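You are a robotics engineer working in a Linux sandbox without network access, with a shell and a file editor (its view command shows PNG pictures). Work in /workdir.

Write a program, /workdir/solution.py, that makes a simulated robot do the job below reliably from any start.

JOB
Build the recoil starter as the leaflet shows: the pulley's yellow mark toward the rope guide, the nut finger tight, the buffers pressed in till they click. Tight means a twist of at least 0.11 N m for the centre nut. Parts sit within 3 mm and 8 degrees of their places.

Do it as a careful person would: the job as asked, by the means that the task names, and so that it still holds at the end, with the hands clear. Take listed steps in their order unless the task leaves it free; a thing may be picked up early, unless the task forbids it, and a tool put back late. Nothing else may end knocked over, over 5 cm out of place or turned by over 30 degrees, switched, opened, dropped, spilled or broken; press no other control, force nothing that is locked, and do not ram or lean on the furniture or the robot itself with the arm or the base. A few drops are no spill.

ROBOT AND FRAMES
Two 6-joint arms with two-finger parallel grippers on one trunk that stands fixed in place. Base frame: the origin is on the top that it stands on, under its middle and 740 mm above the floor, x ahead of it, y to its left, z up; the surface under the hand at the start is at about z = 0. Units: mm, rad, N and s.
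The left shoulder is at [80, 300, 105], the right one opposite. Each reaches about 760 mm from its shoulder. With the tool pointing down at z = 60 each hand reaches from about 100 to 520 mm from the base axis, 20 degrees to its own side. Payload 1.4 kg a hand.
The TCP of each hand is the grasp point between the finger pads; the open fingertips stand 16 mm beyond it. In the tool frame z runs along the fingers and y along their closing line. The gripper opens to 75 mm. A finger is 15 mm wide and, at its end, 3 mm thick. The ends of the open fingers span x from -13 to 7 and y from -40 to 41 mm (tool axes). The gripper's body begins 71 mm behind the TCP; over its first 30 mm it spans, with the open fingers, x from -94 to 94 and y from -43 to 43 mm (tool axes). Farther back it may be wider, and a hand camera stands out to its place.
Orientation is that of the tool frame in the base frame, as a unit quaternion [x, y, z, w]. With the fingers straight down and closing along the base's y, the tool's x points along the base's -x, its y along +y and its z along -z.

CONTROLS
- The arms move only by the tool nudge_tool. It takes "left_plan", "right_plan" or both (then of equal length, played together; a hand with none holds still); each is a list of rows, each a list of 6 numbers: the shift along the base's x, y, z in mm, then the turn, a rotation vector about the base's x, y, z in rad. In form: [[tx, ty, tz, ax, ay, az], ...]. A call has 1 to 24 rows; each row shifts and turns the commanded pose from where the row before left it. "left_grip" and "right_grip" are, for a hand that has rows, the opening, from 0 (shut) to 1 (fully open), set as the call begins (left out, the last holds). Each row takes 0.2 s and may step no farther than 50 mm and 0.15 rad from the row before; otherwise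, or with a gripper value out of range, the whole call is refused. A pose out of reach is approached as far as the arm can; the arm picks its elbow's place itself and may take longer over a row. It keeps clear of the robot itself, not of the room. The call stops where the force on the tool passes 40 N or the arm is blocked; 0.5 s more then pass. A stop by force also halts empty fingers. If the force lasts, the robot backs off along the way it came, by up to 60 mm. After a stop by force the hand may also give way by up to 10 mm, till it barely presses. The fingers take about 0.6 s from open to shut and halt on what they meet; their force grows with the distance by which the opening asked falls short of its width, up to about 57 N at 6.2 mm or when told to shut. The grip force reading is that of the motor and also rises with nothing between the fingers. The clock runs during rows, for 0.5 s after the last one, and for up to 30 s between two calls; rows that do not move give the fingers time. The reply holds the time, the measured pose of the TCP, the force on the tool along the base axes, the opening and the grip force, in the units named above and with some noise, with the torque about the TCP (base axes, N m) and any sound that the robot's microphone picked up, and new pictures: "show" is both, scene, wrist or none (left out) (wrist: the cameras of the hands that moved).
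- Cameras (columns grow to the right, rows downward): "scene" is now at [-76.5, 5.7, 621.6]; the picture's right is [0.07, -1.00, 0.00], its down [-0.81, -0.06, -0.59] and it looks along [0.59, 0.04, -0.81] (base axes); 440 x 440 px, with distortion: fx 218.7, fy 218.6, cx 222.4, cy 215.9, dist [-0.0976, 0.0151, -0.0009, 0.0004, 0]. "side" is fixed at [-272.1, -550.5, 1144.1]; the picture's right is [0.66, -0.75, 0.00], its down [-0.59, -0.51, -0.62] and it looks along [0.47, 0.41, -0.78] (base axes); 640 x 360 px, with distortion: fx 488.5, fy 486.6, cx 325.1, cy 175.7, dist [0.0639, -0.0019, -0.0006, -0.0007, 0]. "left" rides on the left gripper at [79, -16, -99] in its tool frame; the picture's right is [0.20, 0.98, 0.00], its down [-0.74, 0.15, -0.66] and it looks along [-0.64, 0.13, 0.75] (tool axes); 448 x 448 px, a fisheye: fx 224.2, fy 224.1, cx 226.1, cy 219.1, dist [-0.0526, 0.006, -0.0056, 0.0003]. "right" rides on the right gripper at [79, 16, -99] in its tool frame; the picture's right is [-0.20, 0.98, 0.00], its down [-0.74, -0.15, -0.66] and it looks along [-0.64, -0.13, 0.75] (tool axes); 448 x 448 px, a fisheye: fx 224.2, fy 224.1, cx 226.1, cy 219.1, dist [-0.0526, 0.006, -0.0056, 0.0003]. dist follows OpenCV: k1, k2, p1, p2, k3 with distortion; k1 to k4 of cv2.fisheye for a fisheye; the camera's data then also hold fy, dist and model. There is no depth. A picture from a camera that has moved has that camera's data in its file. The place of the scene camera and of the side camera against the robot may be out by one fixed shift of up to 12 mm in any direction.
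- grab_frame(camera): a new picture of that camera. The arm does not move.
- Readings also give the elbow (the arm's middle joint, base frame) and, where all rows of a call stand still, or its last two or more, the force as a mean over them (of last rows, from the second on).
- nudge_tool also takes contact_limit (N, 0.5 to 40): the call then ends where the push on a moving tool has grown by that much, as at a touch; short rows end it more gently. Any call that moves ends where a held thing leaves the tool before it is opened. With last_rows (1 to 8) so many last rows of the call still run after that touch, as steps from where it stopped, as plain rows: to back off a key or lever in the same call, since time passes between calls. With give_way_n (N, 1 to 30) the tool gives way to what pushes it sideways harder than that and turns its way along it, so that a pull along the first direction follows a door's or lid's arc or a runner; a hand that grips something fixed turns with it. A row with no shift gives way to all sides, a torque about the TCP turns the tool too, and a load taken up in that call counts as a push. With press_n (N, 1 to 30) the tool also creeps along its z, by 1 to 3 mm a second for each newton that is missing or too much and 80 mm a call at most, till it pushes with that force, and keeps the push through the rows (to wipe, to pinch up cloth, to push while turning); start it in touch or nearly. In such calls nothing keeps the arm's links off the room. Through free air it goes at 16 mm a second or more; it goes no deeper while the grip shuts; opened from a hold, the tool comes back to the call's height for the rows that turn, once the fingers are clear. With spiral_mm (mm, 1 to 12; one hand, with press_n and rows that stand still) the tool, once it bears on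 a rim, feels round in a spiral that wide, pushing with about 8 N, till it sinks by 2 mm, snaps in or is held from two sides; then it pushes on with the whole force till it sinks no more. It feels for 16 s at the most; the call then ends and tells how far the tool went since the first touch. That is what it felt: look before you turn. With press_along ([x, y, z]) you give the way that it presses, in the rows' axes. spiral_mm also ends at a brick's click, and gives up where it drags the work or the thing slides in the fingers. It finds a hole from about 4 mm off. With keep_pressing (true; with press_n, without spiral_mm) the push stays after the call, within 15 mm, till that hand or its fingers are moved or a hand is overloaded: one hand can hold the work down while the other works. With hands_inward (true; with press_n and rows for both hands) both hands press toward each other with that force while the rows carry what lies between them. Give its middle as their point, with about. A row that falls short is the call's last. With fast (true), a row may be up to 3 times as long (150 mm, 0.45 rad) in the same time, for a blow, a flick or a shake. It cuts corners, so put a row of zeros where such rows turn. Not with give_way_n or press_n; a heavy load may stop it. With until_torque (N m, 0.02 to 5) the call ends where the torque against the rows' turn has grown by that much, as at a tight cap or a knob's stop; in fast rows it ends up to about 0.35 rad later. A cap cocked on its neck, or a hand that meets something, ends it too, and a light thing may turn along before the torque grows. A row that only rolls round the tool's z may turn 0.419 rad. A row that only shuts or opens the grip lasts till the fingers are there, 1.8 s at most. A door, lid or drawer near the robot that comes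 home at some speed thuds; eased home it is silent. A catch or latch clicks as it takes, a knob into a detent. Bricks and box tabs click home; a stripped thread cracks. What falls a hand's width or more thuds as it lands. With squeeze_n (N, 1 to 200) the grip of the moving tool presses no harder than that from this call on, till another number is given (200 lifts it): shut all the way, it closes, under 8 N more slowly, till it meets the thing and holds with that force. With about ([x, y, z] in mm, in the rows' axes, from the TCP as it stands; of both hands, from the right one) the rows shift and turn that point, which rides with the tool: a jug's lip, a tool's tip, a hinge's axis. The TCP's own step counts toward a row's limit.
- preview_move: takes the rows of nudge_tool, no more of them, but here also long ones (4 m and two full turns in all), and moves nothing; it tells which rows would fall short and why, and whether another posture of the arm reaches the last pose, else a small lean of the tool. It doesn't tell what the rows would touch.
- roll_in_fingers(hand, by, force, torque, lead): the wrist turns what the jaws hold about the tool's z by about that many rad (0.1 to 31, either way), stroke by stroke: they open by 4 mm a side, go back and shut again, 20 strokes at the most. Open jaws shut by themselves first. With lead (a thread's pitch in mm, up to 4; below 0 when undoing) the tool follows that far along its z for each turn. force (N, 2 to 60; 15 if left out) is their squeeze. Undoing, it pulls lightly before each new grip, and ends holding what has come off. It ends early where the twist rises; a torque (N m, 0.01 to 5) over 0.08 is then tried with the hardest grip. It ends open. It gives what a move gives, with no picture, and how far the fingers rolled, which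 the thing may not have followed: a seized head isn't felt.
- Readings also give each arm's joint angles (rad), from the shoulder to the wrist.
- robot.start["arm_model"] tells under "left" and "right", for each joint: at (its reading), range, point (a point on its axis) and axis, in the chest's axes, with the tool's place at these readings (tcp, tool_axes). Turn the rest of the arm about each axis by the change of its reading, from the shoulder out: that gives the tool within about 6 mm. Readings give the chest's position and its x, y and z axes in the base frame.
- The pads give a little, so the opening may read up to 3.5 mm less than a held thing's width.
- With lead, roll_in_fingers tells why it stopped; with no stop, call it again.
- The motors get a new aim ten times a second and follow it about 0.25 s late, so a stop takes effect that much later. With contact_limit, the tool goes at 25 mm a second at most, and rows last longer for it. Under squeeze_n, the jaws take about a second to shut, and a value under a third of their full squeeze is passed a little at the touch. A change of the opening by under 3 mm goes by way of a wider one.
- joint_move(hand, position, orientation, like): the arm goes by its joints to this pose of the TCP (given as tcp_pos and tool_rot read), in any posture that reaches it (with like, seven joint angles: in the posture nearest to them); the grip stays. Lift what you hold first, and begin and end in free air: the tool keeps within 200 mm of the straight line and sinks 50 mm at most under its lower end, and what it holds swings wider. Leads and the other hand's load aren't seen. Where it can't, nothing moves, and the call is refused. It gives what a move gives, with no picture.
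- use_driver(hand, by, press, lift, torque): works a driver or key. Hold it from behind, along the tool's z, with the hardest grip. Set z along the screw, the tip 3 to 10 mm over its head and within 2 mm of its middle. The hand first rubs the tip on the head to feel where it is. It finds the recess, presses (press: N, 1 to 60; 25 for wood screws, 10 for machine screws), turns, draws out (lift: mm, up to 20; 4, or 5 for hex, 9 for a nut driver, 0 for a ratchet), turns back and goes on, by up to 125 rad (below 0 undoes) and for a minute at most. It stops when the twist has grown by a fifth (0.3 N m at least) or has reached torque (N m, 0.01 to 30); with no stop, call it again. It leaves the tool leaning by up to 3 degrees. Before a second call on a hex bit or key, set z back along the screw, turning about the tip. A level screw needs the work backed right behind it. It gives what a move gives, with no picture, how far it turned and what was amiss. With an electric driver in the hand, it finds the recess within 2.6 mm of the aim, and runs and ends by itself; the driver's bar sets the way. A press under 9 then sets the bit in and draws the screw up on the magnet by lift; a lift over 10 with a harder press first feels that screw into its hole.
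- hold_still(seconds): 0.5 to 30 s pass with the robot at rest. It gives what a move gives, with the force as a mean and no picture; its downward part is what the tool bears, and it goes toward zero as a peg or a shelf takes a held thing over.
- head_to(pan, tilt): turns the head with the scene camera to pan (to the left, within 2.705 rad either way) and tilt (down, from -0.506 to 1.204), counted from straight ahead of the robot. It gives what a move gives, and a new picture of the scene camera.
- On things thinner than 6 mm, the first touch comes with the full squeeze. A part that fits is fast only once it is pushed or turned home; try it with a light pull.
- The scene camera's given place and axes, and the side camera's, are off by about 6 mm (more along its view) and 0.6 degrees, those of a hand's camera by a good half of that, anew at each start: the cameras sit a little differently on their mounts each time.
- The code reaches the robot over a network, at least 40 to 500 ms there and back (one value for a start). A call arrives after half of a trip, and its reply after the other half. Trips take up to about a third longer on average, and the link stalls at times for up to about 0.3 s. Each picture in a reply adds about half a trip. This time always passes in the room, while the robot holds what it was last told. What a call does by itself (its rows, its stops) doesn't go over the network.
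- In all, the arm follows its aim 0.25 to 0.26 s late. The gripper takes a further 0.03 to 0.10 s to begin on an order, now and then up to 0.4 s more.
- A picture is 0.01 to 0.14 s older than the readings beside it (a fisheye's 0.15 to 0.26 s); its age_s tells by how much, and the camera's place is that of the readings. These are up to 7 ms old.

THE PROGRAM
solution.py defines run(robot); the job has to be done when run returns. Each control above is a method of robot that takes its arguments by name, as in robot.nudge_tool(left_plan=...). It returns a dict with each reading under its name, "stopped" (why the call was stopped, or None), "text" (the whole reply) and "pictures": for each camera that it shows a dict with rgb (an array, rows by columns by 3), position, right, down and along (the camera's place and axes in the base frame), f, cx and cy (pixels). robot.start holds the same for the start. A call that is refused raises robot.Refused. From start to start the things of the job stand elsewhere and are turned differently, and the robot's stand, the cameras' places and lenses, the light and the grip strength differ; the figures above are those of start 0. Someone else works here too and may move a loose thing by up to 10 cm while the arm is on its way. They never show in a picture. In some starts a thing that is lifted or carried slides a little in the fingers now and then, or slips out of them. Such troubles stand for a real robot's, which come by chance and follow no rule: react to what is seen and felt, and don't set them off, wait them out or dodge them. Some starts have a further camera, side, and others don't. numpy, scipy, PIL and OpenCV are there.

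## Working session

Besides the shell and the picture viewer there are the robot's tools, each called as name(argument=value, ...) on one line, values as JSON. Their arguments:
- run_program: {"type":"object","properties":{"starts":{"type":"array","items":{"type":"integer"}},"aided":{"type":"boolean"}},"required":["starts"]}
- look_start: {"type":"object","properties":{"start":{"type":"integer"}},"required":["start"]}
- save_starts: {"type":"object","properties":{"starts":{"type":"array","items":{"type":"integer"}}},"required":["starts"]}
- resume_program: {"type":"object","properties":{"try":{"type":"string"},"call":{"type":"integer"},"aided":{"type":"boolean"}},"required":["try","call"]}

Start 0 reads:
time_s: 0.0
left_tcp_pos: [399.2, 297.3, 120.6]
left_tool_rot: [0.0, 1.0, -0.002, -0.007]
left_wrist_force: [-0.1, -0.7, -0.5]
left_torque: [0.02, -0.04, 0.03]
left_finger_gap: 75.1
left_grip_force: 0.1
left_joint angles: [0.005, 0.45, 0.0, 1.292, 1.414, 1.567, 0.005]
left_elbow: [196.9, 297.5, 338.9]
right_tcp_pos: [395.4, -296.8, 122.9]
right_tool_rot: [0.0, 1.0, 0.002, -0.019]
right_wrist_force: [0.0, 0.3, -0.2]
right_torque: [0.01, 0.01, 0.02]
right_finger_gap: 75.0
right_grip_force: 0.0
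right_joint angles: [0.007, 0.459, 0.0, 1.274, 1.447, 1.567, 0.007]
right_elbow: [196.4, -300.9, 340.0]
chest position: [0.0, 0.0, 105.0]
chest axes: [[1.0, 0.0, 0.0], [0.0, 1.0, 0.0], [0.0, 0.0, 1.0]]
head pan, tilt: [0.068, 0.941]
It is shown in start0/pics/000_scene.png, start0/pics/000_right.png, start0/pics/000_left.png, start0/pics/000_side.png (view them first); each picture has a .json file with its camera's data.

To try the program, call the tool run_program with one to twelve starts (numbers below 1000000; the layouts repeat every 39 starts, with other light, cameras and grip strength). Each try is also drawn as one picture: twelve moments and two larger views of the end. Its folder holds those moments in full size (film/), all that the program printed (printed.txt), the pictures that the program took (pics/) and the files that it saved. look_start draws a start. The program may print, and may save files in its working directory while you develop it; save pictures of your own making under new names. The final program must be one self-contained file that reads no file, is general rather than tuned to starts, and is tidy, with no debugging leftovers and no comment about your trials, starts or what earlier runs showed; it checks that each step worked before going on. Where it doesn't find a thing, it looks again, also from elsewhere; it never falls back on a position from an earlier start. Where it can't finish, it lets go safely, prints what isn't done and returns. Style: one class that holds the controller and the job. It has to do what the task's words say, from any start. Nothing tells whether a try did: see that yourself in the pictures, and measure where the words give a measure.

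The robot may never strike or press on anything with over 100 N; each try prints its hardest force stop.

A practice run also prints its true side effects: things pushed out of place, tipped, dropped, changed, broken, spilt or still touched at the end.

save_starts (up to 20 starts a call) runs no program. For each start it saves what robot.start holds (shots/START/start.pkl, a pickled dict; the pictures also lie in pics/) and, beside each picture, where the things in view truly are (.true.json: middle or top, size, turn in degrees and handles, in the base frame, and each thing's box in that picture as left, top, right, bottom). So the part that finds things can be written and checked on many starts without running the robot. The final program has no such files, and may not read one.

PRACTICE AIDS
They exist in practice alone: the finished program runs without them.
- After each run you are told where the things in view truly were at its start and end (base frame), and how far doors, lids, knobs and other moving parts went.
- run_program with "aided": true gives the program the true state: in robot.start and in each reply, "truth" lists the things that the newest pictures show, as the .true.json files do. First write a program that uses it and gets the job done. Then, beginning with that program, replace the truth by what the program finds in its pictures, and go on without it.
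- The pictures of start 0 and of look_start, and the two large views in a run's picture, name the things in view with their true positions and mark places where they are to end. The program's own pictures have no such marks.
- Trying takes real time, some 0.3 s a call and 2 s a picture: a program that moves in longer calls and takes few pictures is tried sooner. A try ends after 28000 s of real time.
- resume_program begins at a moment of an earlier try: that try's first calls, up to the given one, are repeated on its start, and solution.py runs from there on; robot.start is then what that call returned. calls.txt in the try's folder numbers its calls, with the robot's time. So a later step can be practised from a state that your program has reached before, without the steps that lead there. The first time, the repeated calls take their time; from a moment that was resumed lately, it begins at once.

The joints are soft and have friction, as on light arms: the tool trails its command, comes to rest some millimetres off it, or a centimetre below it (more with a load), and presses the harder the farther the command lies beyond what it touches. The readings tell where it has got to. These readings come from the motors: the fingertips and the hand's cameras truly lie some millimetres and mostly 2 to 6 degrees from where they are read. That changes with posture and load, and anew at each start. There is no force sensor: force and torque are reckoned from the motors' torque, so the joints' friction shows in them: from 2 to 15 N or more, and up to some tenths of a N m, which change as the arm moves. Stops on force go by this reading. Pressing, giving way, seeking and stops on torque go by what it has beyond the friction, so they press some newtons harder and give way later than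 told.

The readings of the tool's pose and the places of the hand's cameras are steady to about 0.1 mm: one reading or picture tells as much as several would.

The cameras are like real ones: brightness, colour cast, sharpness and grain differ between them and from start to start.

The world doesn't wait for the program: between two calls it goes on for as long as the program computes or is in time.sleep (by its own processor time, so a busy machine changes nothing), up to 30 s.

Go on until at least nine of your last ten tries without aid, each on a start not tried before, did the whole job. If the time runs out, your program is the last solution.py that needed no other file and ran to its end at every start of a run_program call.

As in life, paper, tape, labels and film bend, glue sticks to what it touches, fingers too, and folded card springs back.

```bash
cd /workdir; ls -laR . | head -50; cat start0/pics/*.json; nproc; free -g; python3 -c "import cv2, scipy, numpy; print(cv2.__version__, scipy.__version__, numpy.__version__)"
```

```text
.:
total 16
drwxr-xr-x  4 agent agent 4096 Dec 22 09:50 .
drwxr-xr-x 22 root  root  4096 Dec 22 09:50 ..
drwxr-xr-x  2 agent agent 4096 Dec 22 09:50 pics
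drwxr-xr-x  3 agent agent 4096 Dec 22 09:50 start0

./pics:
total 8
drwxr-xr-x 2 agent agent 4096 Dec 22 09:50 .
drwxr-xr-x 4 agent agent 4096 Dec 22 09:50 ..

./start0:
total 12
drwxr-xr-x 3 agent agent 4096 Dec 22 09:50 .
drwxr-xr-x 4 agent agent 4096 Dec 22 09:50 ..
drwxr-xr-x 2 agent agent 4096 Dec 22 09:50 pics

./start0/pics:
total 1204
drwxr-xr-x 2 agent agent   4096 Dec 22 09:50 .
drwxr-xr-x 3 agent agent   4096 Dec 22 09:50 ..
-rw-r--r-- 1 agent agent    272 Jan  1  1970 000_left.json
-rw-r--r-- 1 agent agent 263758 Jan  1  1970 000_left.png
-rw-r--r-- 1 agent agent    273 Jan  1  1970 000_right.json
-rw-r--r-- 1 agent agent 285319 Jan  1  1970 000_right.png
-rw-r--r-- 1 agent agent    271 Jan  1  1970 000_scene.json
-rw-r--r-- 1 agent agent 275510 Jan  1  1970 000_scene.png
-rw-r--r-- 1 agent agent    276 Jan  1  1970 000_side.json
-rw-r--r-- 1 agent agent 376787 Jan  1  1970 000_side.png
{"position": [322.4, 280.5, 221.1], "right": [-0.2035, 0.9791, -0.0018], "down": [0.7467, 0.1563, 0.6465], "along": [0.6333, 0.1303, -0.7629], "f": 224.2, "cx": 226.1, "cy": 219.1, "fy": 224.1, "dist": [-0.0526, 0.006, -0.0056, 0.0003], "model": "fisheye", "age_s": 0.167}{"position": [319.8, -281.6, 225.3], "right": [0.2022, 0.9793, -0.0051], "down": [0.7627, -0.1543, 0.628], "along": [0.6143, -0.1308, -0.7782], "f": 224.2, "cx": 226.1, "cy": 219.1, "fy": 224.1, "dist": [-0.0526, 0.006, -0.0056, 0.0003], "model": "fisheye", "age_s": 0.178}{"position": [-76.5, 5.7, 621.6], "right": [0.0686, -0.9976, 0.0], "down": [-0.8061, -0.0554, -0.5892], "along": [0.5878, 0.0404, -0.808], "f": 218.7, "cx": 222.4, "cy": 215.9, "fy": 218.6, "dist": [-0.0976, 0.0151, -0.0009, 0.0004, 0], "model": "radial", "age_s": 0.026}{"position": [-272.1, -550.5, 1144.1], "right": [0.658, -0.753, 0.0], "down":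 [-0.5891, -0.5147, -0.6229], "along": [0.4691, 0.4099, -0.7823], "f": 488.5, "cx": 325.1, "cy": 175.7, "fy": 486.6, "dist": [0.0639, -0.0019, -0.0006, -0.0007, 0], "model": "radial", "age_s": 0.047}2
               total        used        free      shared  buff/cache   available
Mem:               3           0           3           0           0           3
Swap:              0           0           0
4.12.0 1.16.1 2.3.5
```

View /workdir/start0/pics/000_scene.png

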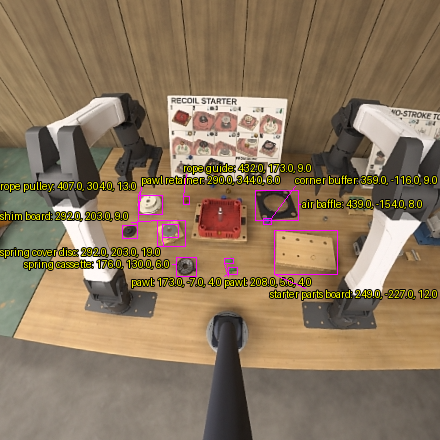

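View /workdir/start0/pics/000_right.png

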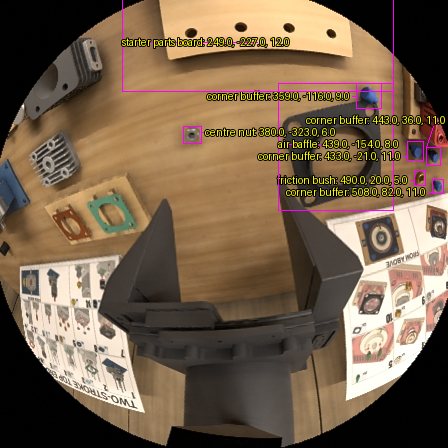

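View /workdir/start0/pics/000_left.png

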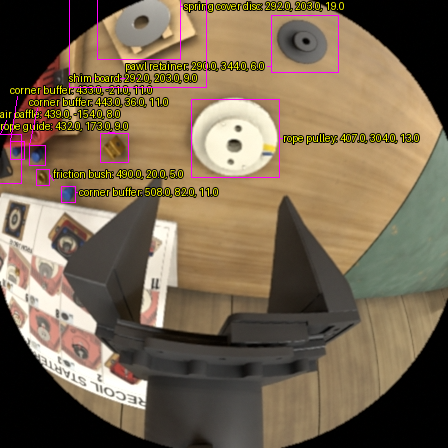

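View /workdir/start0/pics/000_side.png

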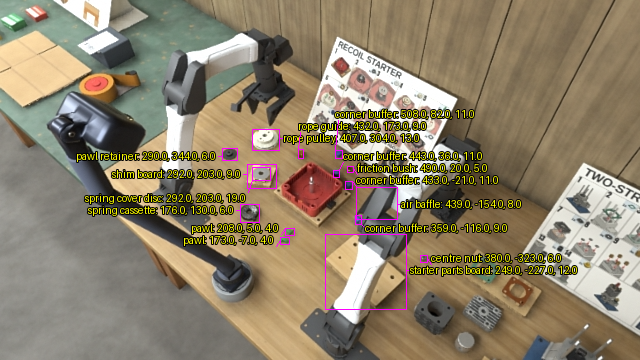

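save_starts(starts=[0,1,2,3,4,5,6,7,8,9,10,11,12,13,14,15,16,17,18,19])

```text
shots/0: start.pkl, pics/000_scene.true.json, pics/000_right.true.json, pics/000_left.true.json, pics/000_side.true.json
shots/1: start.pkl, pics/000_scene.true.json, pics/000_right.true.json, pics/000_left.true.json, pics/000_side.true.json
shots/2: start.pkl, pics/000_scene.true.json, pics/000_right.true.json, pics/000_left.true.json, pics/000_side.true.json
shots/3: start.pkl, pics/000_scene.true.json, pics/000_right.true.json, pics/000_left.true.json, pics/000_side.true.json
shots/4: start.pkl, pics/000_scene.true.json, pics/000_right.true.json, pics/000_left.true.json, pics/000_side.true.json
shots/5: start.pkl, pics/000_scene.true.json, pics/000_right.true.json, pics/000_left.true.json, pics/000_side.true.json
shots/6: start.pkl, pics/000_scene.true.json, pics/000_right.true.json, pics/000_left.true.json, pics/000_side.true.json
shots/7: start.pkl, pics/000_scene.true.json, pics/000_right.true.json, pics/000_left.true.json, pics/000_side.true.json
shots/8: start.pkl, pics/000_scene.true.json, pics/000_right.true.json, pics/000_left.true.json, pics/000_side.true.json
shots/9: start.pkl, pics/000_scene.true.json, pics/000_right.true.json, pics/000_left.true.json, pics/000_side.true.json
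shots/10: start.pkl, pics/000_scene.true.json, pics/000_right.true.json, pics/000_left.true.json, pics/000_side.true.json
shots/11: start.pkl, pics/000_scene.true.json, pics/000_right.true.json, pics/000_left.true.json, pics/000_side.true.json
shots/12: start.pkl, pics/000_scene.true.json, pics/000_right.true.json, pics/000_left.true.json, pics/000_side.true.json
shots/13: start.pkl, pics/000_scene.true.json, pics/000_right.true.json, pics/000_left.true.json, pics/000_side.true.json
shots/14: start.pkl, pics/000_scene.true.json, pics/000_right.true.json, pics/000_left.true.json, pics/000_side.true.json
shots/15: start.pkl, pics/000_scene.true.json, pics/000_right.true.json, pics/000_left.true.json, pics/000_side.true.json
shots/16: start.pkl, pics/000_scene.true.json, pics/000_right.true.json, pics/000_left.true.json, pics/000_side.true.json
shots/17: start.pkl, pics/000_scene.true.json, pics/000_right.true.json, pics/000_left.true.json, pics/000_side.true.json
shots/18: start.pkl, pics/000_scene.true.json, pics/000_right.true.json, pics/000_left.true.json, pics/000_side.true.json
shots/19: start.pkl, pics/000_scene.true.json, pics/000_right.true.json, pics/000_left.true.json, pics/000_side.true.json
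```

look_start(start=1)

```text
time_s: 0.0
left_tcp_pos: [396.6, 296.9, 113.6]
left_tool_rot: [0.0, 1.0, -0.002, -0.013]
left_wrist_force: [0.0, 0.0, -0.2]
left_torque: [0.01, 0.02, -0.01]
left_finger_gap: 75.1
left_grip_force: 0.1
left_joint angles: [0.007, 0.449, 0.0, 1.323, 1.395, 1.566, 0.007]
left_elbow: [196.8, 299.6, 342.4]
right_tcp_pos: [397.4, -296.8, 120.8]
right_tool_rot: [0.001, 1.0, 0.002, -0.016]
right_wrist_force: [-0.5, 0.4, -0.3]
right_torque: [0.0, 0.02, 0.03]
right_finger_gap: 75.1
right_grip_force: 0.0
right_joint angles: [0.005, 0.461, 0.0, 1.279, 1.435, 1.567, 0.007]
right_elbow: [195.7, -299.1, 341.9]
chest position: [0.1, -0.1, 105.1]
chest axes: [[1.0, 0.0, 0.0], [0.0, 1.0, 0.0], [0.0, 0.0, 1.0]]
head pan, tilt: [-0.34, 0.895]
pictures: runs/002_start1/pics/000_scene.png, runs/002_start1/pics/000_right.png, runs/002_start1/pics/000_left.png, runs/002_start1/pics/000_side.png
```

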